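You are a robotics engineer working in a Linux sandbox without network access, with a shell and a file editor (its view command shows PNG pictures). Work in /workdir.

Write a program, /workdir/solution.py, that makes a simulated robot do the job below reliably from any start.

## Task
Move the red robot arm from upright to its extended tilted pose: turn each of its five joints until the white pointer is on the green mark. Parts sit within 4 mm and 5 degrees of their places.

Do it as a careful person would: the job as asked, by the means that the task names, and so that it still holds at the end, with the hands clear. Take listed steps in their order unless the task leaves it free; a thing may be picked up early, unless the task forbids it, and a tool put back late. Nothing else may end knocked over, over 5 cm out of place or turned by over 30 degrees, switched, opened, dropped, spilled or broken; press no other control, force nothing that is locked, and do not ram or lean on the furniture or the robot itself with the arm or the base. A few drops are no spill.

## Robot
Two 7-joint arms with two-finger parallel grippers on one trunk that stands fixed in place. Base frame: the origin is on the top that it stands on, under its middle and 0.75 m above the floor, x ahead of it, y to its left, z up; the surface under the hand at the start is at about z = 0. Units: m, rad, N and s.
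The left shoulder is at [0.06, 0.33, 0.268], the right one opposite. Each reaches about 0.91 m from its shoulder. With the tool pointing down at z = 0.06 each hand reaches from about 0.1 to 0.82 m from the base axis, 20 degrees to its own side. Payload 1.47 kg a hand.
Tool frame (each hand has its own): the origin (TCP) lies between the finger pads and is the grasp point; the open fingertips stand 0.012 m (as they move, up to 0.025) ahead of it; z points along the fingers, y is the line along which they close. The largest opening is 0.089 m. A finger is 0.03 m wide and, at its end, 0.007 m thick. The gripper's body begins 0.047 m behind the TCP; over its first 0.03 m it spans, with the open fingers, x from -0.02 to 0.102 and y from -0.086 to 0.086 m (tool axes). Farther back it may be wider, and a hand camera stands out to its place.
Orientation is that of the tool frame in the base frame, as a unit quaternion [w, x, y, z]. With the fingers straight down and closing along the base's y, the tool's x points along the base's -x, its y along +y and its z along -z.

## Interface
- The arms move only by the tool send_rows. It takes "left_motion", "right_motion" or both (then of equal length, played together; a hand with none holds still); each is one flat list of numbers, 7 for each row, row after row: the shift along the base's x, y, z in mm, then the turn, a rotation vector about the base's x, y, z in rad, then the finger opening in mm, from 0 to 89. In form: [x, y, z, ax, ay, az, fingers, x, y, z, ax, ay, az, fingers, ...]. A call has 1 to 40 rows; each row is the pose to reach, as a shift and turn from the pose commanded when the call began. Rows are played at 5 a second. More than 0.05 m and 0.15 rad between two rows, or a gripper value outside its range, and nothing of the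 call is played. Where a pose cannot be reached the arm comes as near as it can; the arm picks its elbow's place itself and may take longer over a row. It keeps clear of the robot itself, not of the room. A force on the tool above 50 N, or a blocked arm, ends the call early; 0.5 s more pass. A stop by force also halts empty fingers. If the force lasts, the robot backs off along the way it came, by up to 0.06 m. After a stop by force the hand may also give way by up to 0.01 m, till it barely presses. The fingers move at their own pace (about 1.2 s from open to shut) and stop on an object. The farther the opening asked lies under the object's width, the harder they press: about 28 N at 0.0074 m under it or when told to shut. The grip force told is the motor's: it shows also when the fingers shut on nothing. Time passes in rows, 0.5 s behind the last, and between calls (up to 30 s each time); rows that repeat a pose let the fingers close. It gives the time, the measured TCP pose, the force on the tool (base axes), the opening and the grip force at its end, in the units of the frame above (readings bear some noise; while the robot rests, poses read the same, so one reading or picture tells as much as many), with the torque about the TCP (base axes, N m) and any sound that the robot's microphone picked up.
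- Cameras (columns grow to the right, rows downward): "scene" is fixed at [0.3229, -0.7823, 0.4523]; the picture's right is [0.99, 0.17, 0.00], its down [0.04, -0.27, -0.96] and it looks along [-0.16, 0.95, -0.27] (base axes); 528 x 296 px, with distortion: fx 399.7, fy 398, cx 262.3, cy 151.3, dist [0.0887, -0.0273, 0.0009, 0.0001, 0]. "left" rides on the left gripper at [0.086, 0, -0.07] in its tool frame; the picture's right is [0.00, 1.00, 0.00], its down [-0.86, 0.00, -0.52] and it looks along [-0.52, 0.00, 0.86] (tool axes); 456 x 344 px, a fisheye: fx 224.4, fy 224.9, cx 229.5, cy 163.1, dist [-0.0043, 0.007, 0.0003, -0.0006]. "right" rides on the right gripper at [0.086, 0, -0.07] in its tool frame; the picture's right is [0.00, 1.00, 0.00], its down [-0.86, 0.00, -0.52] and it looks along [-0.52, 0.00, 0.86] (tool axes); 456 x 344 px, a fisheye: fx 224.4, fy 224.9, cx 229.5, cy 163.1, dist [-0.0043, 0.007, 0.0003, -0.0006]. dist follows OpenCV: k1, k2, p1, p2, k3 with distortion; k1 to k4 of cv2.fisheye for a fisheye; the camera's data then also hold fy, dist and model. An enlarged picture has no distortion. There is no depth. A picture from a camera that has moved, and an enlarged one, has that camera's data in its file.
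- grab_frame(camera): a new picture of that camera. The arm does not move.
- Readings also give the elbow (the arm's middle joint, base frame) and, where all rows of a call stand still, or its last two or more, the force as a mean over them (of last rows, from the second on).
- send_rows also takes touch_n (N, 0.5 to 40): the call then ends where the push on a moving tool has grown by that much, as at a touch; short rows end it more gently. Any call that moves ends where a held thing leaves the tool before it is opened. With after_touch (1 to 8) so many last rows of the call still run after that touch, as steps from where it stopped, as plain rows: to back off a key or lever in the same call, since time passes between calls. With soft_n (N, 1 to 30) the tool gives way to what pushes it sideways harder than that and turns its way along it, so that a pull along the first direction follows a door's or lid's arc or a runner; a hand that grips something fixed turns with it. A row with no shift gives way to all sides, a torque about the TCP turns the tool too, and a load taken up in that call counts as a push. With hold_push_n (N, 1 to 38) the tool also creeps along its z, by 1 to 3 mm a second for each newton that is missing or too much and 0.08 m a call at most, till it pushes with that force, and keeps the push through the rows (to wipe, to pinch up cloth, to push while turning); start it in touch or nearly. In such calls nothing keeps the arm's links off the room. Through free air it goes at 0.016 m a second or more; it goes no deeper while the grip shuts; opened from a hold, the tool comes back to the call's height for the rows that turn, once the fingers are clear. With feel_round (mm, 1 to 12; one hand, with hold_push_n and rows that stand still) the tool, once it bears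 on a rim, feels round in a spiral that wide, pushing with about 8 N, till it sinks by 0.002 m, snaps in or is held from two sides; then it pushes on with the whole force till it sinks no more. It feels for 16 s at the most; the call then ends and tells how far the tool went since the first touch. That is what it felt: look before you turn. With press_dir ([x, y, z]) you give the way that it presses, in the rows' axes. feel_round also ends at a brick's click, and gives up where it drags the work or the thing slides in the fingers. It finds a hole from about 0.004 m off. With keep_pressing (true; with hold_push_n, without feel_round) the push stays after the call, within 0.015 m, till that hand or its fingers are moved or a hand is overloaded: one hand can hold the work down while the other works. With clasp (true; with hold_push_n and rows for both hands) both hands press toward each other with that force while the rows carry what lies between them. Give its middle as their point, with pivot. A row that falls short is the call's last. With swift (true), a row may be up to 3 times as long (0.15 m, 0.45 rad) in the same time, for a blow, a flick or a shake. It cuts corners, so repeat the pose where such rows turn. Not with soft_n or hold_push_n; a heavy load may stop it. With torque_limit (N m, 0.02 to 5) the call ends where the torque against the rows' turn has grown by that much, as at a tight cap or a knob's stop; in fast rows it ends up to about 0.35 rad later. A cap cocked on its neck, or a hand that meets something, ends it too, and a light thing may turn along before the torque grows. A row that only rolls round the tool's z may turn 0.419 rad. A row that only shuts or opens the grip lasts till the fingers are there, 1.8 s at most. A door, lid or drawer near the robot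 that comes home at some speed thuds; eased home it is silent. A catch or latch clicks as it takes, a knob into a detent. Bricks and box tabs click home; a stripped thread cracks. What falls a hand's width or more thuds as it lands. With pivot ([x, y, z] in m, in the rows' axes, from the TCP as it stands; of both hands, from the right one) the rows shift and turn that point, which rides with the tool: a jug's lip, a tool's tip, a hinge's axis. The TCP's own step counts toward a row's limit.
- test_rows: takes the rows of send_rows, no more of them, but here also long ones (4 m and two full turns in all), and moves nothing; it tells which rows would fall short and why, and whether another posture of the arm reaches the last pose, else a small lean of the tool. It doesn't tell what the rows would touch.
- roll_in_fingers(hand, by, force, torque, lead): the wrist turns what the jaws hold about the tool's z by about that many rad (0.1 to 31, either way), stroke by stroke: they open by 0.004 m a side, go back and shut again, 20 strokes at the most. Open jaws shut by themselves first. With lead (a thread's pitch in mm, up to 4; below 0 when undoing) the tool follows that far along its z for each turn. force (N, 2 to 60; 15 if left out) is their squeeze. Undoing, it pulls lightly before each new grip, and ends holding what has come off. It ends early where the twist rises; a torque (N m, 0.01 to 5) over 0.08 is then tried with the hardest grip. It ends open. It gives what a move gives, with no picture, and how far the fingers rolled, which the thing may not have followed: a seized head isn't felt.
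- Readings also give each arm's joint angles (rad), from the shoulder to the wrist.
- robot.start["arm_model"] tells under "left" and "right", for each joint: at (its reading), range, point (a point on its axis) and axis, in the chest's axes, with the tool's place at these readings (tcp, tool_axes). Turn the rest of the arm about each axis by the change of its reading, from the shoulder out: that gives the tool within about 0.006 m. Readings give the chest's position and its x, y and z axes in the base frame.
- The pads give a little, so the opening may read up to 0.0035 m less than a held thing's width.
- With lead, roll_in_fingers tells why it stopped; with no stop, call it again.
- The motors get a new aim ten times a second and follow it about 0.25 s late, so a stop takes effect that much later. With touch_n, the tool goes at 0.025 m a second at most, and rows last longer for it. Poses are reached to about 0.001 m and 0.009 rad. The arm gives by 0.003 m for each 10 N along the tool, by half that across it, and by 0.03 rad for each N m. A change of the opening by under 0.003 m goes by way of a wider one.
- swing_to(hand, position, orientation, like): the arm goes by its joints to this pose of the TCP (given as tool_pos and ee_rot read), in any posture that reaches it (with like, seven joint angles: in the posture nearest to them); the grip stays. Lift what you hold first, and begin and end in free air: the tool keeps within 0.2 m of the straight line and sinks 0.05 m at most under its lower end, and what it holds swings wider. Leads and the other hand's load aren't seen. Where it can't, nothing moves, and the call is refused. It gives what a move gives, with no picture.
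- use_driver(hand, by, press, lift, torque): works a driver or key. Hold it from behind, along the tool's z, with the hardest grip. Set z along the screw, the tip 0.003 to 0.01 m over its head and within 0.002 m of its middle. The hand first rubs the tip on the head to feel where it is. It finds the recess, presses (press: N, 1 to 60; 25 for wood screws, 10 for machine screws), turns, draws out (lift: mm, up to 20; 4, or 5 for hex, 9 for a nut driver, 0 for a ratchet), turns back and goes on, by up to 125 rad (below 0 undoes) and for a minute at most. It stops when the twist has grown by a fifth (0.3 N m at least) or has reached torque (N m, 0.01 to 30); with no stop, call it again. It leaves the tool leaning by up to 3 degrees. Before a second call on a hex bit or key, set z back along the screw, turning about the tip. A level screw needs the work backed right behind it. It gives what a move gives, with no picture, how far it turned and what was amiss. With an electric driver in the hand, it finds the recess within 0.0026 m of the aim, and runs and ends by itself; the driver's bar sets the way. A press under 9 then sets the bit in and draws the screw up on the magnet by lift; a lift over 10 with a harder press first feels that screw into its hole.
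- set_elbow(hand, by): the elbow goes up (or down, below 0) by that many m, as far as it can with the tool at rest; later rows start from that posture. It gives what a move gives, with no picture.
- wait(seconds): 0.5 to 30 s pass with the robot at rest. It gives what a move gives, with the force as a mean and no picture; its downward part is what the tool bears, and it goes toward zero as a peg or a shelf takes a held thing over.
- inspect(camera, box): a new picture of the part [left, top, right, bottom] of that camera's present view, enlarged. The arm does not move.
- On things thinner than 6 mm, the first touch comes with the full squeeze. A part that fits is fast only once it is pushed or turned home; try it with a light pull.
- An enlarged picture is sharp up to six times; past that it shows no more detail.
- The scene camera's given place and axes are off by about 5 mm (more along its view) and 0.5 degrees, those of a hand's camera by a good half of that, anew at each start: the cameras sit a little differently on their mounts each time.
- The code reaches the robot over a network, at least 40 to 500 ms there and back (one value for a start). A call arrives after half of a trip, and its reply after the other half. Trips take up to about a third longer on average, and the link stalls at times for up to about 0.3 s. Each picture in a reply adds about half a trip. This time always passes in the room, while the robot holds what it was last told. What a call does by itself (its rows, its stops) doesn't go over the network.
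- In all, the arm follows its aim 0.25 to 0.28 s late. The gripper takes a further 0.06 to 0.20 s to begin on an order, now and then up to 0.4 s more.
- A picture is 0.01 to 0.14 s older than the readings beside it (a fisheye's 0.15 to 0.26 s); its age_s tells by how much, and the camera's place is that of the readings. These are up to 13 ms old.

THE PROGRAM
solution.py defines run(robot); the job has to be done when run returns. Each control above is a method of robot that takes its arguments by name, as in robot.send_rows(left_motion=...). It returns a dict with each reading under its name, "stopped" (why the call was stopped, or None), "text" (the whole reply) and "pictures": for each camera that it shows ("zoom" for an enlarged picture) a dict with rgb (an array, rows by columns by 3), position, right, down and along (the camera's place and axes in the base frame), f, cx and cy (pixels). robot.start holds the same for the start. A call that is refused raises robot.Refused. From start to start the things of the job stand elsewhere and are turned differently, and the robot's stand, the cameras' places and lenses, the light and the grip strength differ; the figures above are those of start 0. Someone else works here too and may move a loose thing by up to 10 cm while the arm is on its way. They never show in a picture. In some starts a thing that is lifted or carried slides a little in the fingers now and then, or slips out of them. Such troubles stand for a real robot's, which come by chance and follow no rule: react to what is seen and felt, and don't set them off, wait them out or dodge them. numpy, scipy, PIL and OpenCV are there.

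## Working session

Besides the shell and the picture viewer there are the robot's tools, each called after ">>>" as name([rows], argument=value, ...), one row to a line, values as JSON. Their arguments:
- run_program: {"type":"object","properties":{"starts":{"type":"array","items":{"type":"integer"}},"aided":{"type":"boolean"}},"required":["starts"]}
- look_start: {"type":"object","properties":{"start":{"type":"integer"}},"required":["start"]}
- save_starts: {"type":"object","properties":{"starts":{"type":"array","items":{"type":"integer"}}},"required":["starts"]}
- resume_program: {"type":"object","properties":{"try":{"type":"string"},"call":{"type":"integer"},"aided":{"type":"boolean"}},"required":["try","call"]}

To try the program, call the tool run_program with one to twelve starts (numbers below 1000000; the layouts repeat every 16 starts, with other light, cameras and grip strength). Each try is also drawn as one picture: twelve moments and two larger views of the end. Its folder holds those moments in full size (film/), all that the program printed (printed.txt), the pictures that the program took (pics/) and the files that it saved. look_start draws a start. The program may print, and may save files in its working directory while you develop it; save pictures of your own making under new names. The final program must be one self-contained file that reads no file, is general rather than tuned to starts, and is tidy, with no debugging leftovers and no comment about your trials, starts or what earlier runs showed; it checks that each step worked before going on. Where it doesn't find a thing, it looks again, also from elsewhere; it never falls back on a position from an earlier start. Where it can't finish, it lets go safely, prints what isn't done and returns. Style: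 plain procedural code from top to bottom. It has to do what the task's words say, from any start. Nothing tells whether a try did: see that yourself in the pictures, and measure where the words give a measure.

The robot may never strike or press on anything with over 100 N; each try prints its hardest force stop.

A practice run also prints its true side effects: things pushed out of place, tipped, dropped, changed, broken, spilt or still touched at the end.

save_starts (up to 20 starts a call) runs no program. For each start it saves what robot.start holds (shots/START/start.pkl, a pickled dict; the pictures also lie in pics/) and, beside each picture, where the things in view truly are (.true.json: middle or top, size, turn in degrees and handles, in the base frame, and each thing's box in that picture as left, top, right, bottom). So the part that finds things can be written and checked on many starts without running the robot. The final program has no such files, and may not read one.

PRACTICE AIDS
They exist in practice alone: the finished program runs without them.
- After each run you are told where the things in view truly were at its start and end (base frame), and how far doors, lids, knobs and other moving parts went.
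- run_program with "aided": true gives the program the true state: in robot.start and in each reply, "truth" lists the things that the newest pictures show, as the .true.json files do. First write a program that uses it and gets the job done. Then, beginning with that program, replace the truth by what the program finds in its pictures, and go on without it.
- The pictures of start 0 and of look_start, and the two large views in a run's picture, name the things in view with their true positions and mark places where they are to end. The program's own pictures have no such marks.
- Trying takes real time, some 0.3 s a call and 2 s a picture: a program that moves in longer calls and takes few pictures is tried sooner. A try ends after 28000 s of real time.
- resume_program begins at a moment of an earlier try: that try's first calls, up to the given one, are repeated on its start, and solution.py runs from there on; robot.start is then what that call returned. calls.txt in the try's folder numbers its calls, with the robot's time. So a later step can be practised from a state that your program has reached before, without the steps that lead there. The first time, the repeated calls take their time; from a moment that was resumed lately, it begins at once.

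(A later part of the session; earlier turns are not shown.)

>>> run_program(starts=[1,14,8], aided=true)

```text
start 1: the program ran to its end; ended at 1 s after 4 calls; force stops 0; side effects: none; picture: runs/003_start1/film.png
truly, at the start (base frame, m): robot arm middle [0.24, 0.019, 0.051], turned 165.0 degrees; gripper middle [0.397, 0.111, 0.27], turned to -0.0 degrees (shut -30.0, open 150.0); wrist middle [0.354, 0.088, 0.27], turned to -0.1 degrees (shut -90.0, open 60.0); forearm middle [0.276, 0.067, 0.271], turned to -0.4 degrees (shut -30.0, open 80.0); upper arm middle [0.24, 0.018, 0.21], turned to -0.0 degrees (shut -70.0, open 25.0); monitor middle [0.624, 0.027, 0.347], turned to 0.0 degrees (shut -12.0, open 12.0); arm turret middle [0.249, 0.003, 0.121], turned to 45.0 degrees (shut -100.0, open 100.0); upper door latch middle [0.429, -0.365, 0.184], turned to 0.0 degrees (shut 0.0, open 90.0); ctrl key middle [0.471, 0.171, 0.03], slid to -0.0 (shut 0.0, open 0.004); function key middle [0.471, 0.147, 0.03], slid to -0.0 (shut 0.0, open 0.004); alt key middle [0.471, 0.123, 0.03], slid to -0.0 (shut 0.0, open 0.004); shift key middle [0.49, 0.161, 0.032], slid to -0.0 (shut 0.0, open 0.004); letter z key middle [0.49, 0.13, 0.032], slid to -0.0 (shut 0.0, open 0.004); letter x key middle [0.49, 0.111, 0.032], slid to -0.0 (shut 0.0, open 0.004); caps lock key middle [0.509, 0.166, 0.033], slid to -0.0 (shut 0.0, open 0.004); letter a key middle [0.509, 0.14, 0.033], slid to -0.0 (shut 0.0, open 0.004)
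truly, at the end (base frame, m): robot arm middle [0.24, 0.019, 0.051], turned 165.0 degrees; gripper middle [0.397, 0.111, 0.27], turned to -0.0 degrees (shut -30.0, open 150.0); wrist middle [0.354, 0.088, 0.27], turned to -0.1 degrees (shut -90.0, open 60.0); forearm middle [0.276, 0.067, 0.271], turned to -0.4 degrees (shut -30.0, open 80.0); upper arm middle [0.24, 0.018, 0.21], turned to -0.0 degrees (shut -70.0, open 25.0); monitor middle [0.624, 0.027, 0.347], turned to 0.0 degrees (shut -12.0, open 12.0); arm turret middle [0.249, 0.003, 0.121], turned to 45.0 degrees (shut -100.0, open 100.0); upper door latch middle [0.429, -0.365, 0.184], turned to 0.0 degrees (shut 0.0, open 90.0); ctrl key middle [0.471, 0.171, 0.03], slid to -0.0 (shut 0.0, open 0.004); function key middle [0.471, 0.147, 0.03], slid to -0.0 (shut 0.0, open 0.004); alt key middle [0.471, 0.123, 0.03], slid to -0.0 (shut 0.0, open 0.004); shift key middle [0.49, 0.161, 0.032], slid to -0.0 (shut 0.0, open 0.004); letter z key middle [0.49, 0.13, 0.032], slid to -0.0 (shut 0.0, open 0.004); letter x key middle [0.49, 0.111, 0.032], slid to -0.0 (shut 0.0, open 0.004); caps lock key middle [0.509, 0.166, 0.033], slid to -0.0 (shut 0.0, open 0.004); letter a key middle [0.509, 0.14, 0.033], slid to -0.0 (shut 0.0, open 0.004)
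truly, parts that move: gripper turns from -30 (shut) to 150 (open) degrees: -0 at the start, -0 to -0 on the way, -0 at the end; wrist turns from -90 (shut) to 60 (open) degrees: -0.1 at the start, -0.1 to -0.1 on the way, -0.1 at the end; forearm turns from -30 (shut) to 80 (open) degrees: -0.4 at the start, -0.4 to -0.4 on the way, -0.4 at the end; upper arm turns from -70 (shut) to 25 (open) degrees: -0 at the start, -0 to -0 on the way, -0 at the end; monitor turns from -12 (shut) to 12 (open) degrees: 0 at the start, 0 to 0 on the way, 0 at the end; arm turret turns from -100 (shut) to 100 (open) degrees: 45 at the start, 45 to 45 on the way, 45 at the end; upper door latch turns from 0 (shut) to 90 (open) degrees: 0 at the start, 0 to 0 on the way, 0 at the end; ctrl key slides from 0 (shut) to 4 (open) mm: -0 at the start, -0 to -0 on the way, -0 at the end
/workdir/runs/003_start1 ['.link', 'solution.py', 'printed.txt', 'pics'] True 3.13.15 (main, Aug  5 2026, 12:25:43) [GCC 15.3.0] 2
dict_keys(['stopped', 'text', 'clock', 'left_tool_pos', 'left_ee_rot', 'left_ft_force', 'left_ft_torque', 'left_opening', 'left_grip_force', 'left_joint angles', 'left_elbow', 'right_tool_pos', 'right_ee_rot', 'right_ft_force', 'right_ft_torque', 'right_opening', 'right_grip_force', 'right_joint angles', 'right_elbow', 'chest position', 'chest axes', 'truth', 'pictures', 'arm_model'])
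{'name': 'robot arm', 'centre': [0.24, 0.019, 0.051], 'size': [0.17, 0.15, 0.07], 'yaw': 165.0, 'tilt': 0, 'foot_top_z': [0.016, 0.086]}
4.53 times; it has an f, cx and cy of its own {'position': array([0.2057, 0.7122, 0.4216]), 'right': array([-0.9995, -0.0314,  0.    ]), 'down': array([-0.008 ,  0.2557, -0.9667]), 'along': array([ 0.0304, -0.9662, -0.2558]), 'f': 1811.1, 'cx': 296.9, 'cy': -275.0, 'age_s': 0.089, 'rgb': (296, 528, 3)}
4.49 times; it has an f, cx and cy of its own {'position': array([0.2057, 0.7122, 0.4216]), 'right': array([-0.9995, -0.0314,  0.    ]), 'down': array([-0.008 ,  0.2557, -0.9667]), 'along': array([ 0.0304, -0.9662, -0.2558]), 'f': 1795.2, 'cx': 296.6, 'cy': -75.4, 'age_s': 0.073, 'rgb': (296, 528, 3)}
4.47 times; it has an f, cx and cy of its own {'position': array([0.2057, 0.7122, 0.4216]), 'right': array([-0.9995, -0.0314,  0.    ]), 'down': array([-0.008 ,  0.2557, -0.9667]), 'along': array([ 0.0304, -0.9662, -0.2558]), 'f': 1788.5, 'cx': 296.5, 'cy': 230.3, 'age_s': 0.093, 'rgb': (296, 528, 3)}
4.48 times; it has an f, cx and cy of its own {'position': array([0.2057, 0.7122, 0.4216]), 'right': array([-0.9995, -0.0314,  0.    ]), 'down': array([-0.008 ,  0.2557, -0.9667]), 'along': array([ 0.0304, -0.9662, -0.2558]), 'f': 1790.8, 'cx': 705.1, 'cy': 180.8, 'age_s': 0.047, 'rgb': (296, 528, 3)}

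start 14: the program ran to its end; ended at 0 s after 4 calls; force stops 0; side effects: none; picture: runs/003_start14/film.png
truly, at the start (base frame, m): robot arm middle [0.197, -0.076, 0.051], turned 143.0 degrees; gripper middle [0.378, -0.051, 0.27], turned to -0.0 degrees (shut -30.0, open 150.0); wrist middle [0.329, -0.057, 0.27], turned to -0.1 degrees (shut -90.0, open 60.0); upper door latch middle [0.429, -0.465, 0.184], turned to 0.0 degrees (shut 0.0, open 90.0); monitor middle [0.624, -0.073, 0.347], turned to 0.0 degrees (shut -12.0, open 12.0); forearm middle [0.249, -0.046, 0.271], turned to -0.4 degrees (shut -30.0, open 80.0); computer side door middle [0.562, -0.472, 0.106], turned to 0.0 degrees (shut 0.0, open 50.0); upper arm middle [0.198, -0.077, 0.21], turned to -0.0 degrees (shut -70.0, open 25.0); lower door latch middle [0.429, -0.465, 0.031], turned to -0.0 degrees (shut 0.0, open 90.0); computer middle [0.567, -0.542, 0.101], turned -92.0 degrees; letter v key middle [0.49, -0.027, 0.032], slid to -0.0 (shut 0.0, open 0.004); letter c key middle [0.49, -0.008, 0.032], slid to -0.0 (shut 0.0, open 0.004); letter b key middle [0.49, -0.046, 0.032], slid to -0.0 (shut 0.0, open 0.004); space key middle [0.471, -0.049, 0.031], slid to -0.0 (shut 0.0, open 0.004); letter f key middle [0.509, -0.017, 0.033], slid to -0.0 (shut 0.0, open 0.004); letter g key middle [0.509, -0.036, 0.033], slid to -0.0 (shut 0.0, open 0.004)
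truly, at the end (base frame, m): robot arm middle [0.197, -0.076, 0.051], turned 143.0 degrees; gripper middle [0.378, -0.051, 0.27], turned to -0.0 degrees (shut -30.0, open 150.0); wrist middle [0.329, -0.057, 0.27], turned to -0.1 degrees (shut -90.0, open 60.0); upper door latch middle [0.429, -0.465, 0.184], turned to 0.0 degrees (shut 0.0, open 90.0); monitor middle [0.624, -0.073, 0.347], turned to 0.0 degrees (shut -12.0, open 12.0); forearm middle [0.249, -0.046, 0.271], turned to -0.4 degrees (shut -30.0, open 80.0); computer side door middle [0.562, -0.472, 0.106], turned to 0.0 degrees (shut 0.0, open 50.0); upper arm middle [0.198, -0.077, 0.21], turned to -0.0 degrees (shut -70.0, open 25.0); computer middle [0.567, -0.542, 0.101], turned -92.0 degrees; lower door latch middle [0.429, -0.465, 0.031], turned to -0.0 degrees (shut 0.0, open 90.0); letter v key middle [0.49, -0.027, 0.032], slid to -0.0 (shut 0.0, open 0.004); letter c key middle [0.49, -0.008, 0.032], slid to -0.0 (shut 0.0, open 0.004); letter b key middle [0.49, -0.046, 0.032], slid to -0.0 (shut 0.0, open 0.004); space key middle [0.471, -0.049, 0.031], slid to -0.0 (shut 0.0, open 0.004); letter f key middle [0.509, -0.017, 0.033], slid to -0.0 (shut 0.0, open 0.004); letter g key middle [0.509, -0.036, 0.033], slid to -0.0 (shut 0.0, open 0.004)
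truly, parts that move: gripper turns from -30 (shut) to 150 (open) degrees: -0 at the start, -0 to -0 on the way, -0 at the end; wrist turns from -90 (shut) to 60 (open) degrees: -0.1 at the start, -0.1 to -0.1 on the way, -0.1 at the end; upper door latch turns from 0 (shut) to 90 (open) degrees: 0 at the start, 0 to 0 on the way, 0 at the end; monitor turns from -12 (shut) to 12 (open) degrees: 0 at the start, 0 to 0 on the way, 0 at the end; forearm turns from -30 (shut) to 80 (open) degrees: -0.4 at the start, -0.4 to -0.4 on the way, -0.4 at the end; computer side door turns from 0 (shut) to 50 (open) degrees: 0 at the start, 0 to 0 on the way, 0 at the end; upper arm turns from -70 (shut) to 25 (open) degrees: -0 at the start, -0 to -0 on the way, -0 at the end; lower door latch turns from 0 (shut) to 90 (open) degrees: -0 at the start, -0 to -0 on the way, -0 at the end
/workdir/runs/003_start14 ['.link', 'solution.py', 'printed.txt', 'pics'] True 3.13.15 (main, Aug  5 2026, 12:25:43) [GCC 15.3.0] 2
dict_keys(['stopped', 'text', 'clock', 'left_tool_pos', 'left_ee_rot', 'left_ft_force', 'left_ft_torque', 'left_opening', 'left_grip_force', 'left_joint angles', 'left_elbow', 'right_tool_pos', 'right_ee_rot', 'right_ft_force', 'right_ft_torque', 'right_opening', 'right_grip_force', 'right_joint angles', 'right_elbow', 'chest position', 'chest axes', 'truth', 'pictures', 'arm_model'])
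{'name': 'robot arm', 'centre': [0.197, -0.076, 0.051], 'size': [0.17, 0.15, 0.07], 'yaw': 143.0, 'tilt': 0, 'foot_top_z': [0.016, 0.086]}
4.54 times; it has an f, cx and cy of its own {'position': array([0.3627, 0.5435, 0.446 ]), 'right': array([-0.9609,  0.2768,  0.    ]), 'down': array([ 0.0832,  0.2888, -0.9538]), 'along': array([-0.264 , -0.9165, -0.3005]), 'f': 1815.6, 'cx': 296.7, 'cy': -307.5, 'age_s': 0.037, 'rgb': (296, 528, 3)}
4.50 times; it has an f, cx and cy of its own {'position': array([0.3627, 0.5435, 0.446 ]), 'right': array([-0.9609,  0.2768,  0.    ]), 'down': array([ 0.0832,  0.2888, -0.9538]), 'along': array([-0.264 , -0.9165, -0.3005]), 'f': 1797.5, 'cx': 296.7, 'cy': -102.6, 'age_s': 0.05, 'rgb': (296, 528, 3)}
4.47 times; it has an f, cx and cy of its own {'position': array([0.3627, 0.5435, 0.446 ]), 'right': array([-0.9609,  0.2768,  0.    ]), 'down': array([ 0.0832,  0.2888, -0.9538]), 'along': array([-0.264 , -0.9165, -0.3005]), 'f': 1788.5, 'cx': 300.8, 'cy': 221.0, 'age_s': 0.039, 'rgb': (296, 528, 3)}
4.49 times; it has an f, cx and cy of its own {'position': array([0.3627, 0.5435, 0.446 ]), 'right': array([-0.9609,  0.2768,  0.    ]), 'down': array([ 0.0832,  0.2888, -0.9538]), 'along': array([-0.264 , -0.9165, -0.3005]), 'f': 1793.0, 'cx': 745.3, 'cy': 167.4, 'age_s': 0.019, 'rgb': (296, 528, 3)}

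start 8: the program ran to its end; ended at 1 s after 4 calls; force stops 0; side effects: none; picture: runs/003_start8/film.png
truly, at the start (base frame, m): robot arm middle [0.2, 0.053, 0.05], turned 113.0 degrees; gripper middle [0.362, -0.015, 0.272], turned to -0.0 degrees (shut -30.0, open 150.0); wrist middle [0.317, 0.004, 0.272], turned to -0.2 degrees (shut -90.0, open 60.0); forearm middle [0.252, 0.053, 0.271], turned to -0.4 degrees (shut -30.0, open 80.0); upper arm middle [0.194, 0.051, 0.209], turned to -0.9 degrees (shut -70.0, open 25.0); monitor middle [0.624, 0.027, 0.347], turned to 0.0 degrees (shut -12.0, open 12.0); monitor power button middle [0.602, -0.203, 0.213], slid to -0.0 (shut 0.0, open 0.002); arm turret middle [0.19, 0.035, 0.12], turned to 45.2 degrees (shut -100.0, open 100.0); menu key middle [0.472, -0.068, 0.03], slid to -0.0 (shut 0.0, open 0.004); right ctrl key middle [0.472, -0.091, 0.03], slid to -0.0 (shut 0.0, open 0.004); system key middle [0.472, -0.044, 0.03], slid to -0.0 (shut 0.0, open 0.004); left arrow key middle [0.472, -0.118, 0.03], slid to -0.0 (shut 0.0, open 0.004); right shift key middle [0.491, -0.077, 0.032], slid to -0.0 (shut 0.0, open 0.004); right alt key middle [0.472, -0.02, 0.03], slid to -0.0 (shut 0.0, open 0.004); down arrow key middle [0.472, -0.137, 0.03], slid to -0.0 (shut 0.0, open 0.004); slash key middle [0.491, -0.041, 0.032], slid to -0.0 (shut 0.0, open 0.004)
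truly, at the end (base frame, m): robot arm middle [0.2, 0.053, 0.05], turned 113.0 degrees; gripper middle [0.362, -0.015, 0.272], turned to -0.0 degrees (shut -30.0, open 150.0); wrist middle [0.317, 0.004, 0.272], turned to -0.2 degrees (shut -90.0, open 60.0); forearm middle [0.252, 0.053, 0.271], turned to -0.4 degrees (shut -30.0, open 80.0); upper arm middle [0.194, 0.051, 0.209], turned to -0.9 degrees (shut -70.0, open 25.0); monitor middle [0.624, 0.027, 0.347], turned to 0.0 degrees (shut -12.0, open 12.0); monitor power button middle [0.602, -0.203, 0.213], slid to -0.0 (shut 0.0, open 0.002); arm turret middle [0.19, 0.035, 0.12], turned to 45.2 degrees (shut -100.0, open 100.0); menu key middle [0.472, -0.068, 0.03], slid to -0.0 (shut 0.0, open 0.004); right ctrl key middle [0.472, -0.091, 0.03], slid to -0.0 (shut 0.0, open 0.004); system key middle [0.472, -0.044, 0.03], slid to -0.0 (shut 0.0, open 0.004); left arrow key middle [0.472, -0.118, 0.03], slid to -0.0 (shut 0.0, open 0.004); right shift key middle [0.491, -0.077, 0.032], slid to -0.0 (shut 0.0, open 0.004); right alt key middle [0.472, -0.02, 0.03], slid to -0.0 (shut 0.0, open 0.004); down arrow key middle [0.472, -0.137, 0.03], slid to -0.0 (shut 0.0, open 0.004); slash key middle [0.491, -0.041, 0.032], slid to -0.0 (shut 0.0, open 0.004)
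truly, parts that move: gripper turns from -30 (shut) to 150 (open) degrees: -0 at the start, -0 to -0 on the way, -0 at the end; wrist turns from -90 (shut) to 60 (open) degrees: -0.2 at the start, -0.2 to -0.2 on the way, -0.2 at the end; forearm turns from -30 (shut) to 80 (open) degrees: -0.4 at the start, -0.4 to -0.4 on the way, -0.4 at the end; upper arm turns from -70 (shut) to 25 (open) degrees: -0.9 at the start, -0.9 to -0.9 on the way, -0.9 at the end; monitor turns from -12 (shut) to 12 (open) degrees: 0 at the start, 0 to 0 on the way, 0 at the end; monitor power button slides from 0 (shut) to 2 (open) mm: -0 at the start, -0 to -0 on the way, -0 at the end; arm turret turns from -100 (shut) to 100 (open) degrees: 45.2 at the start, 45.2 to 45.2 on the way, 45.2 at the end; menu key slides from 0 (shut) to 4 (open) mm: -0 at the start, -0 to -0 on the way, -0 at the end
/workdir/runs/003_start8 ['.link', 'solution.py', 'printed.txt', 'pics'] True 3.13.15 (main, Aug  5 2026, 12:25:43) [GCC 15.3.0] 2
dict_keys(['stopped', 'text', 'clock', 'left_tool_pos', 'left_ee_rot', 'left_ft_force', 'left_ft_torque', 'left_opening', 'left_grip_force', 'left_joint angles', 'left_elbow', 'right_tool_pos', 'right_ee_rot', 'right_ft_force', 'right_ft_torque', 'right_opening', 'right_grip_force', 'right_joint angles', 'right_elbow', 'chest position', 'chest axes', 'truth', 'pictures', 'arm_model'])
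{'name': 'robot arm', 'centre': [0.2, 0.053, 0.05], 'size': [0.17, 0.15, 0.07], 'yaw': 113.0, 'tilt': 2, 'foot_top_z': [0.011, 0.089]}
4.53 times; it has an f, cx and cy of its own {'position': array([ 0.3111, -0.5659,  0.5033]), 'right': array([0.973 , 0.2307, 0.    ]), 'down': array([ 0.0928, -0.3915, -0.9155]), 'along': array([-0.2112,  0.8908, -0.4024]), 'f': 1808.8, 'cx': 184.3, 'cy': -238.6, 'age_s': 0.068, 'rgb': (296, 528, 3)}
4.49 times; it has an f, cx and cy of its own {'position': array([ 0.3111, -0.5659,  0.5033]), 'right': array([0.973 , 0.2307, 0.    ]), 'down': array([ 0.0928, -0.3915, -0.9155]), 'along': array([-0.2112,  0.8908, -0.4024]), 'f': 1793.0, 'cx': 189.2, 'cy': -48.1, 'age_s': 0.065, 'rgb': (296, 528, 3)}
4.47 times; it has an f, cx and cy of its own {'position': array([ 0.3111, -0.5659,  0.5033]), 'right': array([0.973 , 0.2307, 0.    ]), 'down': array([ 0.0928, -0.3915, -0.9155]), 'along': array([-0.2112,  0.8908, -0.4024]), 'f': 1788.5, 'cx': 193.8, 'cy': 257.1, 'age_s': 0.062, 'rgb': (296, 528, 3)}
4.49 times; it has an f, cx and cy of its own {'position': array([ 0.3111, -0.5659,  0.5033]), 'right': array([0.973 , 0.2307, 0.    ]), 'down': array([ 0.0928, -0.3915, -0.9155]), 'along': array([-0.2112,  0.8908, -0.4024]), 'f': 1793.0, 'cx': -228.0, 'cy': 163.0, 'age_s': 0.126, 'rgb': (296, 528, 3)}
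```

```bash
cd /workdir; ls runs/003_start1 runs/003_start1/pics; cat > w/mont.py <<'E'
import sys,cv2,numpy as np
out=sys.argv[1]; n=int(sys.argv[2]); fs=sys.argv[3:]
ims=[cv2.imread(f) for f in fs]
h=max(i.shape[0] for i in ims); w=max(i.shape[1] for i in ims)
ims=[cv2.copyMakeBorder(i,0,h-i.shape[0],0,w-i.shape[1],0) for i in ims]
while len(ims)%n: ims.append(ims[0]*0)
cv2.imwrite(out,np.vstack([np.hstack(ims[i:i+n]) for i in range(0,len(ims),n)]))
E
python w/mont.py w/m.png 4 runs/003_start{1,14,8}/pics/*zoom*.png
```

```text
runs/003_start1:
calls.txt
film
film.png
pics
printed.txt
solution.py

runs/003_start1/pics:
000_left.json
000_left.png
000_right.json
000_right.png
000_scene.json
000_scene.png
001_zoom.json
001_zoom.png
002_zoom.json
002_zoom.png
003_zoom.json
003_zoom.png
004_zoom.json
004_zoom.png
```

View /workdir/w/m.png

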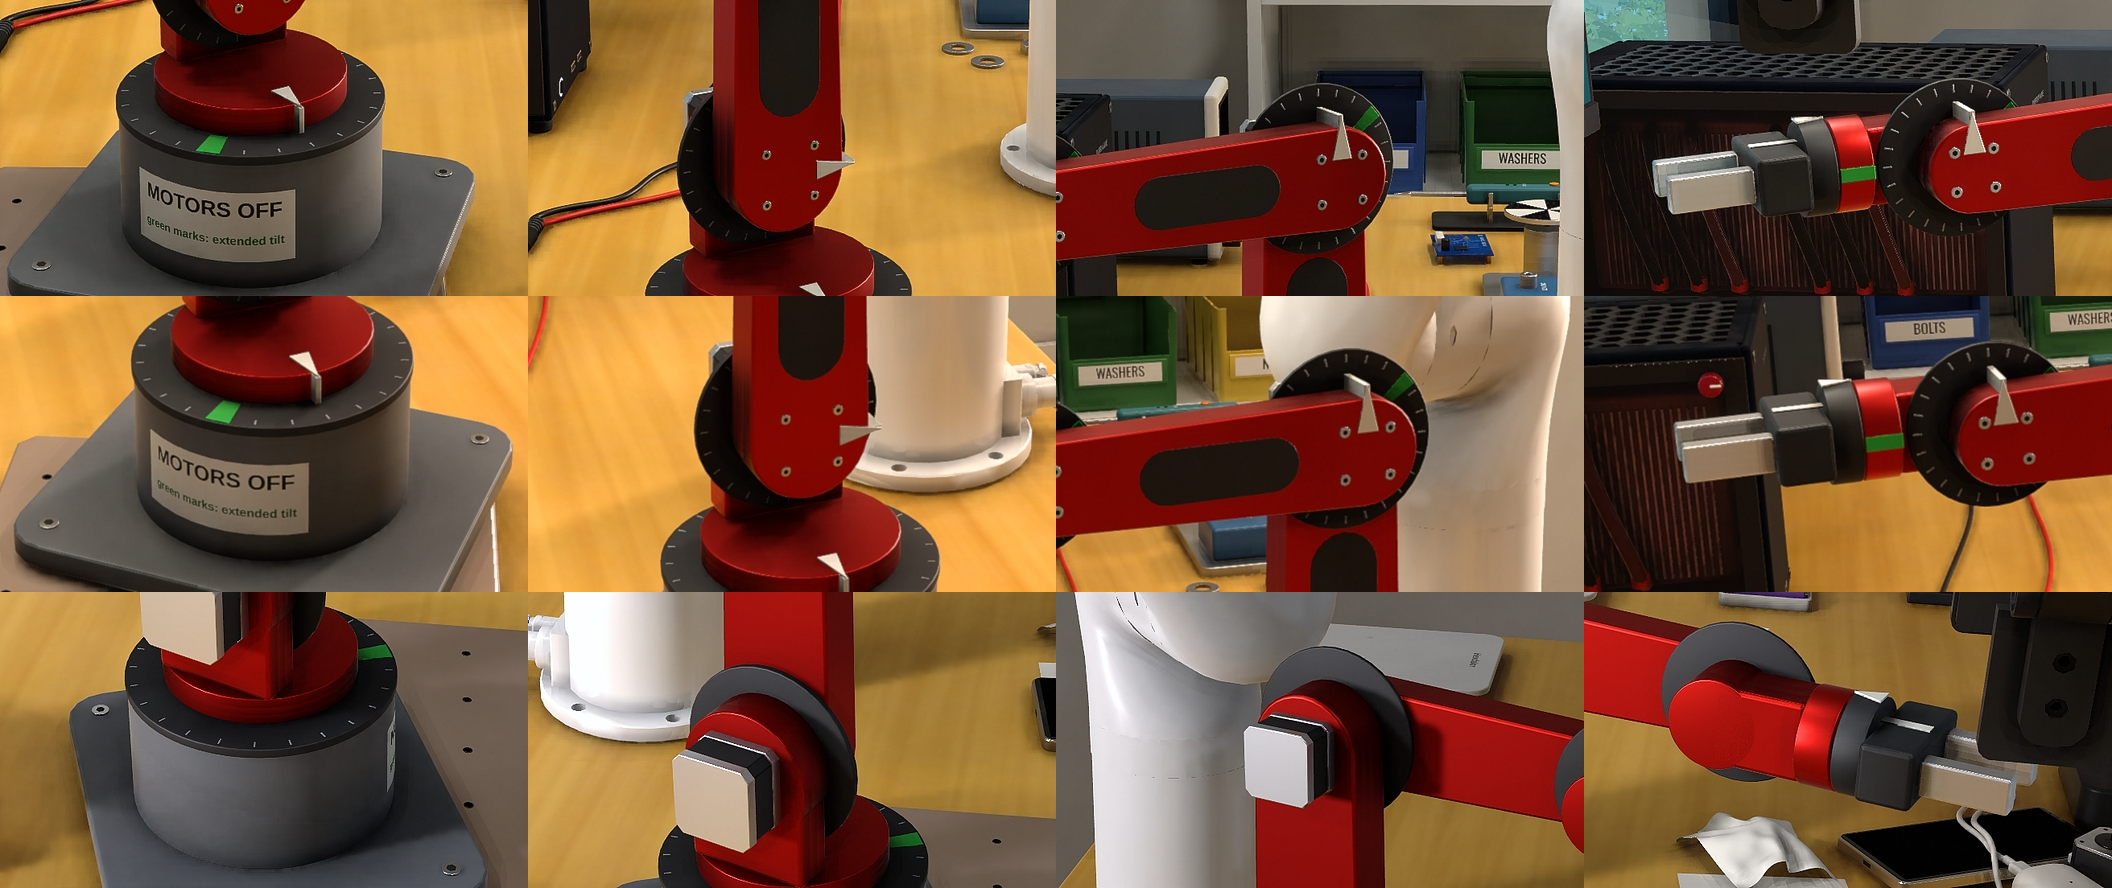

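View /workdir/runs/003_start1/film.png

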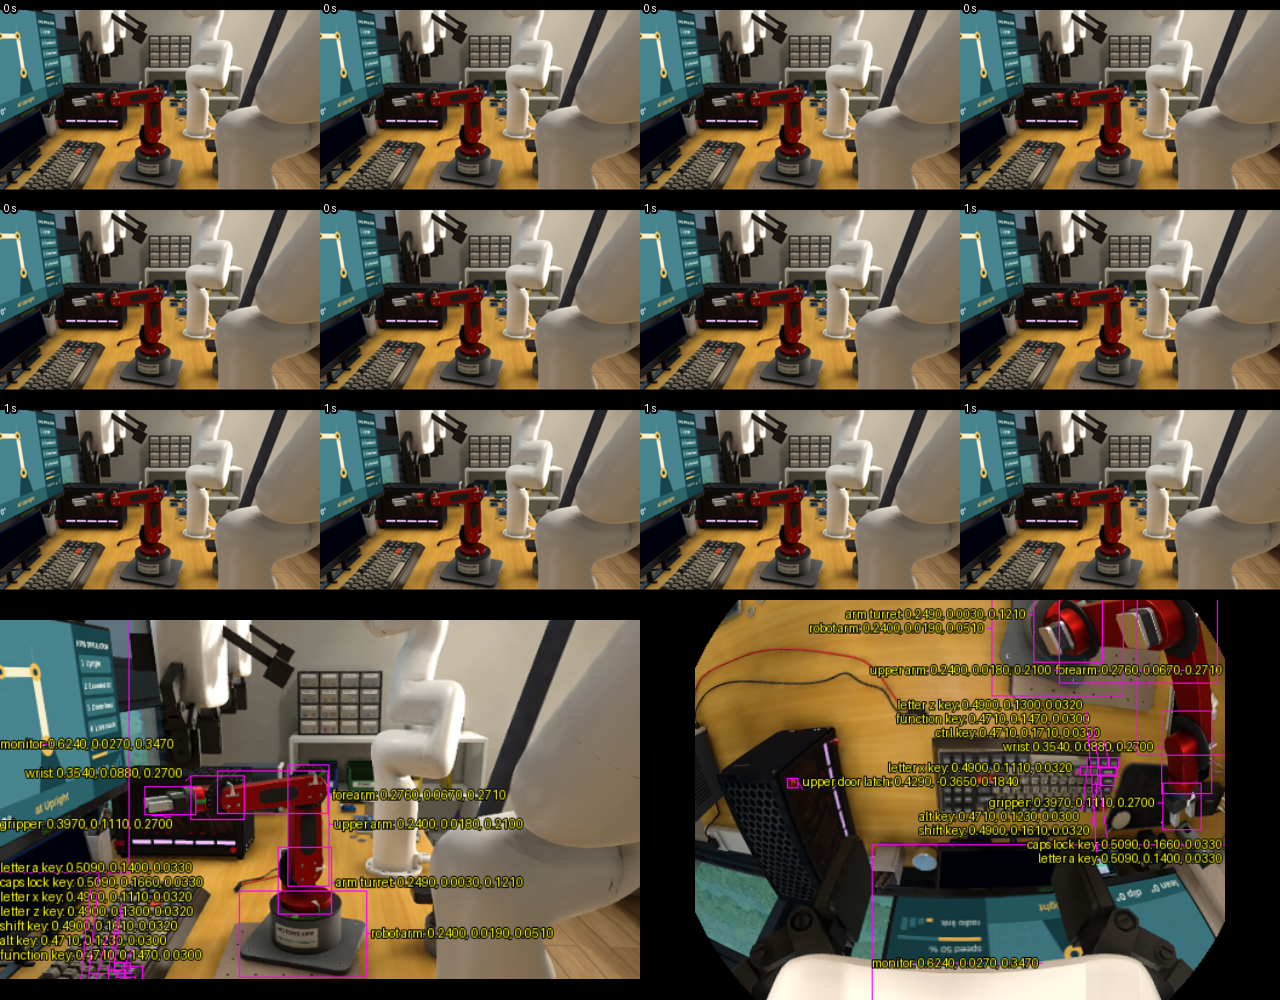

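```bash
cd /workdir; cat > w/lib.py <<'E'
import numpy as np, pickle
from scipy.spatial.transform import Rotation as Rot
np.set_printoptions(precision=3,suppress=True,linewidth=200)
def rv(v): return Rot.from_rotvec(v).as_matrix()
def q2R(q): return Rot.from_quat([q[1],q[2],q[3],q[0]]).as_matrix()
def R2q(R):
    q=Rot.from_matrix(R).as_quat(); return [float(q[3]),float(q[0]),float(q[1]),float(q[2])]
def unit(v): v=np.array(v,float); return v/np.linalg.norm(v)
CP=np.array([0.086,0,-0.07]); CA=unit([-0.5177,0,0.8556])
def view_pose(target,az,el,dist,tilt):
    "camera at azimuth az, elevation el from the target; tool leaning by tilt toward the target"
    h=np.array([np.cos(az),np.sin(az),0]); cam=np.array(target)+dist*(h*np.cos(el)+np.array([0,0,np.sin(el)]))
    z=-h*np.sin(tilt)+np.array([0,0,-np.cos(tilt)]); x=h*np.cos(tilt)+np.array([0,0,-np.sin(tilt)])
    R=np.c_[x,np.cross(z,x),z]
    return cam-R@CP,R
def project(p,X):
    d=np.atleast_2d(X)-p['position']; x=d@p['right']; y=d@p['down']; z=d@p['along']
    m=p.get('model')
    if m=='fisheye':
        r=np.hypot(x,y)+1e-12; t=np.arctan2(r,z); k=p['dist']; s=t*(1+k[0]*t**2+k[1]*t**4+k[2]*t**6+k[3]*t**8)/r; a=x*s;b=y*s
    else:
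        a=x/z;b=y/z
        if m=='radial':
            k=p['dist']; r2=a*a+b*b; s=1+k[0]*r2+k[1]*r2**2+k[4]*r2**3
            a,b=a*s+2*k[2]*a*b+k[3]*(r2+2*a*a), b*s+k[2]*(r2+2*b*b)+2*k[3]*a*b
    return np.c_[p['cx']+p['f']*a,p['cy']+p.get('fy',p['f'])*b]
class H:
    def __init__(s,robot):
        s.r=robot; s.last=robot.start; s.cmd={}; s.open={}; s.T={}; s.log=[]
        s.note(robot.start)
        for h in('left','right'):
            s.cmd[h]=(np.array(s.last[h+'_tool_pos']),q2R(s.last[h+'_ee_rot'])); s.open[h]=89
    def note(s,r):
        s.last=r
        for t in r.get('truth',[]) or []: s.T[t['name']]=t
    def state(s):
        T=s.T; return 'base %s yaw %s tilt %s | '%(T['robot arm']['centre'],T['robot arm']['yaw'],T['robot arm']['tilt'])+' '.join(str(T[n]['now']) if n in T else '?' for n in['arm turret','upper arm','forearm','wrist','gripper'])
    def path(s,h,poses,op=None,**kw):
        for i in range(0,len(poses),40):
            p0,R0=s.cmd[h]; rows=[]
            if op is not None: s.open[h]=op
            for p,R in poses[i:i+40]:
                rows+=list((p-p0)*1000)+list(Rot.from_matrix(R@R0.T).as_rotvec())+[s.open[h]]
            r=s.r.send_rows(**{h+'_motion':[float(x) for x in rows]},**kw); s.note(r)
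            if r['stopped'] or kw:
                s.cmd[h]=(np.array(r[h+'_tool_pos']),q2R(r[h+'_ee_rot']))
                if r['stopped']: print('STOPPED',r['stopped']); return r
            else: s.cmd[h]=poses[i:i+40][-1]
        return r
    def go(s,h,p,R,op=None,step=0.03,**kw):
        p0,R0=s.cmd[h]; w=Rot.from_matrix(R@R0.T).as_rotvec()
        n=int(max(np.linalg.norm(p-p0)/step,np.linalg.norm(w)/0.14))+1
        return s.path(h,[(p0+(p-p0)*t,rv(w*t)@R0) for t in np.arange(1,n+1)/n],op,**kw)
    def swing(s,h,p,R,**kw):
        r=s.r.swing_to(hand=h,position=[float(x) for x in p],orientation=R2q(R),**kw); s.note(r); s.cmd[h]=(np.array(p),R); return r
    def zoom(s,cam,X,half,pic):
        u,v=project(pic,X)[0]; hh,w=pic['rgb'].shape[:2]; hv=half*hh/w
        r=s.r.inspect(camera=cam,box=[int(max(u-half,0)),int(max(v-hv,0)),int(min(u+half,w)),int(min(v+hv,hh))]); s.note(r)
        return r['pictures']['zoom']
    def ft(s,h):
        r=s.last; return 'F %s M %s open %s grip %s'%(r[h+'_ft_force'],r[h+'_ft_torque'],r[h+'_opening'],r[h+'_grip_force'])
E
cat > solution.py <<'E'
import sys,time; sys.path.insert(0,'/workdir/w')
from lib import *
def run(robot):
    s=H(robot); T=s.T
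    E=np.array(T['forearm']['pivot']); S=np.array(T['upper arm']['pivot']); W=np.array(T['wrist']['pivot'])
    u=unit(W-E); hd=np.arctan2(u[1],u[0]); v=np.array([-u[1],u[0],0])
    out=[]
    s.go('right',np.array([0.35,-0.35,0.45]),s.cmd['right'][1])
    r=s.go('left',s.cmd['left'][0]*[1,1,0]+[0,0,0.45],s.cmd['left'][1]); print(r['text'],r['pictures'].keys())
    for az,el,d,tilt in [(90,25,0.27,30),(125,25,0.27,25),(55,25,0.27,25),(90,60,0.30,0)]:
        p,R=view_pose((E+S)/2+0.03*u,hd+np.radians(az),np.radians(el),d,np.radians(tilt))
        try: s.swing('left',p,R)
        except robot.Refused as e: print('refused',e); continue
        r=robot.grab_frame(camera='left'); pic=r['pictures']['left']; print(r['text'][:300], s.last['left_joint angles'])
        out.append(pic)
        for X,half in[((E+S)/2+0.05*u-[0,0,0.02],170),(S-[0,0,0.025],65),(E,60),(W+0.03*u,75)]:
            out.append(s.zoom('left',X,half,pic))
    pickle.dump((out,T),open('views.pkl','wb'))
E
```

```text
(no output)
```

>>> run_program(starts=[1], aided=true)

```text
start 1: the program ran to its end; ended at 19 s after 26 calls; force stops 0; side effects: none; picture: runs/004_start1/film.png
truly, at the start (base frame, m): robot arm middle [0.24, 0.019, 0.051], turned 165.0 degrees; gripper middle [0.397, 0.111, 0.27], turned to -0.0 degrees (shut -30.0, open 150.0); wrist middle [0.354, 0.088, 0.27], turned to -0.1 degrees (shut -90.0, open 60.0); forearm middle [0.276, 0.067, 0.271], turned to -0.4 degrees (shut -30.0, open 80.0); upper arm middle [0.24, 0.018, 0.21], turned to -0.0 degrees (shut -70.0, open 25.0); monitor middle [0.624, 0.027, 0.347], turned to 0.0 degrees (shut -12.0, open 12.0); arm turret middle [0.249, 0.003, 0.121], turned to 45.0 degrees (shut -100.0,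 open 100.0); upper door latch middle [0.429, -0.365, 0.184], turned to 0.0 degrees (shut 0.0, open 90.0); ctrl key middle [0.471, 0.171, 0.03], slid to -0.0 (shut 0.0, open 0.004); function key middle [0.471, 0.147, 0.03], slid to -0.0 (shut 0.0, open 0.004); alt key middle [0.471, 0.123, 0.03], slid to -0.0 (shut 0.0, open 0.004); shift key middle [0.49, 0.161, 0.032], slid to -0.0 (shut 0.0, open 0.004); letter z key middle [0.49, 0.13, 0.032], slid to -0.0 (shut 0.0, open 0.004); letter x key middle [0.49, 0.111, 0.032], slid to -0.0 (shut 0.0, open 0.004); caps lock key middle [0.509, 0.166, 0.033], slid to -0.0 (shut 0.0, open 0.004); letter a key middle [0.509, 0.14, 0.033], slid to -0.0 (shut 0.0, open 0.004)
truly, at the end (base frame, m): robot arm middle [0.24, 0.019, 0.051], turned 165.0 degrees; forearm middle [0.276, 0.067, 0.271], turned to -0.4 degrees (shut -30.0, open 80.0); wrist middle [0.354, 0.088, 0.27], turned to -0.1 degrees (shut -90.0, open 60.0); upper arm middle [0.24, 0.018, 0.21], turned to -0.0 degrees (shut -70.0, open 25.0); gripper middle [0.397, 0.111, 0.27], turned to -0.0 degrees (shut -30.0, open 150.0); arm turret middle [0.249, 0.003, 0.121], turned to 45.0 degrees (shut -100.0, open 100.0); lamp arm middle [0.692, -0.296, 0.517], turned to -0.0 degrees (shut -10.0, open 30.0); mounting plate middle [0.261, 0.101, 0.008], turned -89.0 degrees; monitor middle [0.624, 0.027, 0.347], turned to 0.0 degrees (shut -12.0, open 12.0); computer side door middle [0.562, -0.372, 0.106], turned to 0.0 degrees (shut 0.0, open 50.0); computer middle [0.567, -0.442, 0.101], turned -92.0 degrees; alt key middle [0.471, 0.123, 0.03], slid to -0.0 (shut 0.0, open 0.004); space key middle [0.471, 0.051, 0.031], slid to -0.0 (shut 0.0, open 0.004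); function key middle [0.471, 0.147, 0.03], slid to -0.0 (shut 0.0, open 0.004); ctrl key middle [0.471, 0.171, 0.03], slid to -0.0 (shut 0.0, open 0.004); letter c key middle [0.49, 0.092, 0.032], slid to -0.0 (shut 0.0, open 0.004)
truly, parts that move: gripper turns from -30 (shut) to 150 (open) degrees: -0 at the start, -0 to -0 on the way, -0 at the end; wrist turns from -90 (shut) to 60 (open) degrees: -0.1 at the start, -0.1 to -0.1 on the way, -0.1 at the end; forearm turns from -30 (shut) to 80 (open) degrees: -0.4 at the start, -0.4 to -0.4 on the way, -0.4 at the end; upper arm turns from -70 (shut) to 25 (open) degrees: -0 at the start, -0 to -0 on the way, -0 at the end; monitor turns from -12 (shut) to 12 (open) degrees: 0 at the start, 0 to 0 on the way, 0 at the end; arm turret turns from -100 (shut) to 100 (open) degrees: 45 at the start, 45 to 45 on the way, 45 at the end; upper door latch turns from 0 (shut) to 90 (open) degrees: 0 at the start, 0 to 0 on the way, 0 at the end; ctrl key slides from 0 (shut) to 4 (open) mm: -0 at the start, -0 to -0 on the way, -0 at the end
clock: 3.9
left_tool_pos: [0.3473, 0.1825, 0.4502]
left_ee_rot: [0.003, 0.0, 1.0, 0.0]
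left_ft_force: [-0.2, -0.7, 0.4]
left_ft_torque: [0.04, -0.01, -0.04]
left_opening: 0.0887
left_grip_force: 0.1
left_joint angles: [1.079, -0.487, -0.391, 1.81, -0.187, 1.782, -2.452]
left_elbow: [0.0319, 0.4243, 0.5489]
right_tool_pos: [0.3516, -0.3503, 0.4509]
right_ee_rot: [0.0, 0.0, 1.0, 0.0]
right_ft_force: [0.8, 0.7, 0.0]
right_ft_torque: [-0.01, -0.01, 0.04]
right_opening: 0.089
right_grip_force: 0.0
right_joint angles: [0.871, -0.672, -0.515, 1.857, -0.326, 1.873, -2.787]
right_elbow: [-0.0145, -0.4615, 0.5237]
left joints allow a turn about the tool's z of: [1.745, -6.283]
chest position: [0.0, -0.0001, 0.268]
chest axes: [[1.0, 0.0, 0.0], [0.0, 1.0, 0.0], [0.0, 0.0, 1.0]] dict_keys([])
taken [1.461, -1.571, -0.284, 2.862, -0.473, 1.346, -2.803]
taken [1.152, -1.105, 0.295, 2.724, -0.08, 1.227, -2.222]
taken [-0.906, -1.236, 0.592, 2.525, 0.948, 2.004, 1.038]
taken [-0.684, -1.148, 0.672, 1.993, 0.703, 2.075, 2.124]
```

```bash
cd /workdir; cat runs/004_start1/calls.txt | cut -c1-150 | head -8; python -c "
import pickle,cv2,numpy as np
o,T=pickle.load(open('runs/004_start1/views.pkl','rb'))
print(T['mounting plate'])
ims=[p['rgb'][...,::-1] for p in o]
print({k:v for k,v in o[2].items() if k!='rgb'})
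cv2.imwrite('w/m.png',np.vstack([np.hstack([ims[5*r]]+ims[5*r+2:5*r+5]) for r in range(4)]))
"
```

```text
1 2.4 s send_rows
2 3.9 s send_rows
3 6.0 s swing_to
4 6.2 s grab_frame
5 6.4 s inspect
6 6.6 s inspect
7 6.8 s inspect
8 7.0 s inspect
{'name': 'mounting plate', 'centre': [0.261, 0.101, 0.008], 'size': [0.303, 0.207, 0.016], 'yaw': -89.0, 'tilt': 0, 'foot_top_z': [0.0, 0.016]}
{'position': array([0.1405, 0.2442, 0.3214]), 'right': array([0.86  , 0.5103, 0.0037]), 'down': array([ 0.2436, -0.4171,  0.8757]), 'along': array([ 0.4483, -0.7522, -0.483 ]), 'f': 710.7, 'cx': 307.5, 'cy': 385.0, 'age_s': 0.228}Traceback (most recent call last):
  File "<string>", line 7, in <module>
    cv2.imwrite('w/m.png',np.vstack([np.hstack([ims[5*r]]+ims[5*r+2:5*r+5]) for r in range(4)]))
                                     ~~~~~~~~~^^^^^^^^^^^^^^^^^^^^^^^^^^^^^
    return _nx.concatenate(arrs, 1, dtype=dtype, casting=casting)
           ~~~~~~~~~~~~~~~^^^^^^^^^^^^^^^^^^^^^^^^^^^^^^^^^^^^^^^
ValueError: all the input array dimensions except for the concatenation axis must match exactly, but along dimension 0, the array at index 0 has size 344 and the array at index 1 has size 456
```

View /workdir/w/m.png

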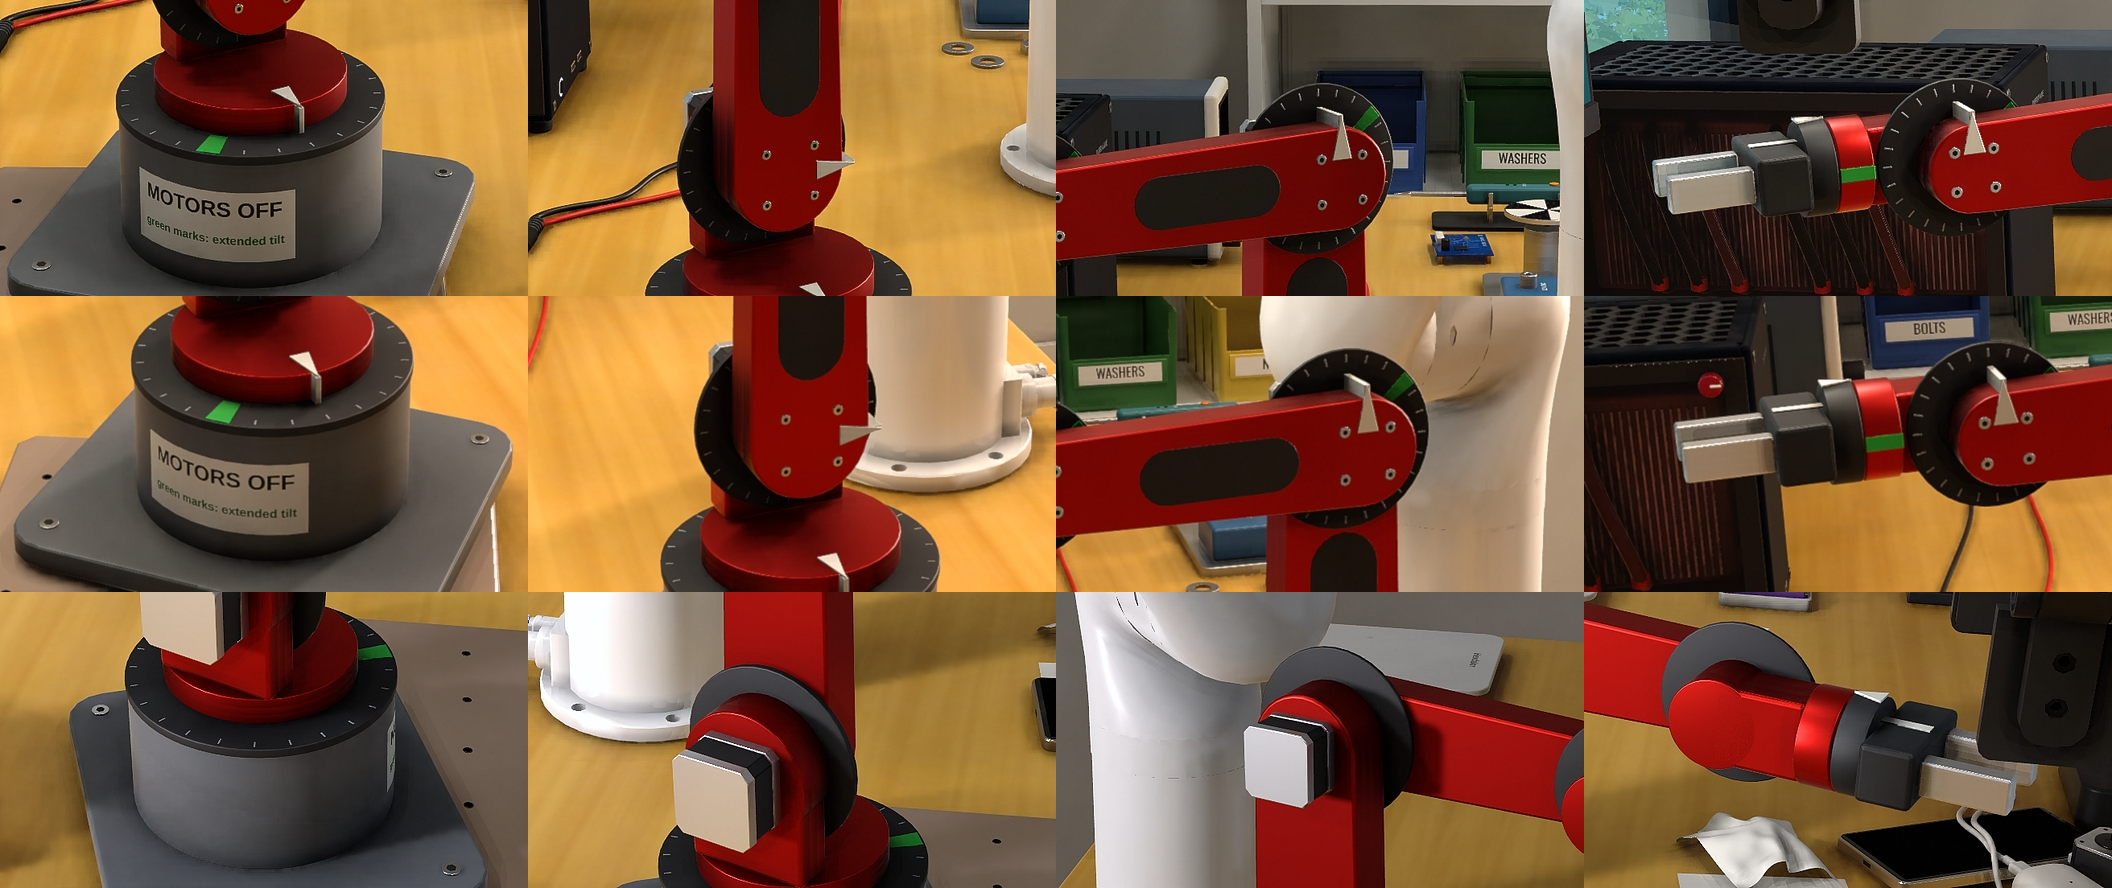

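```bash
cd /workdir; python -c "
import pickle,cv2,numpy as np
o,T=pickle.load(open('runs/004_start1/views.pkl','rb'))
print([(p['rgb'].shape,p['f']) for p in o[:5]])
ims=[cv2.copyMakeBorder(p['rgb'][...,::-1],0,456-p['rgb'].shape[0],0,456-p['rgb'].shape[1],0) if max(p['rgb'].shape)<=456 else cv2.resize(p['rgb'][...,::-1],(456,456)) for p in o]
cv2.imwrite('w/m.png',np.vstack([np.hstack([ims[5*r]]+ims[5*r+2:5*r+5]) for r in range(4)]))
"
```

```text
[((344, 456, 3), 224.4), ((456, 456, 3), 202.1), ((456, 456, 3), 710.7), ((456, 456, 3), 745.5), ((456, 456, 3), 442.9)]
```

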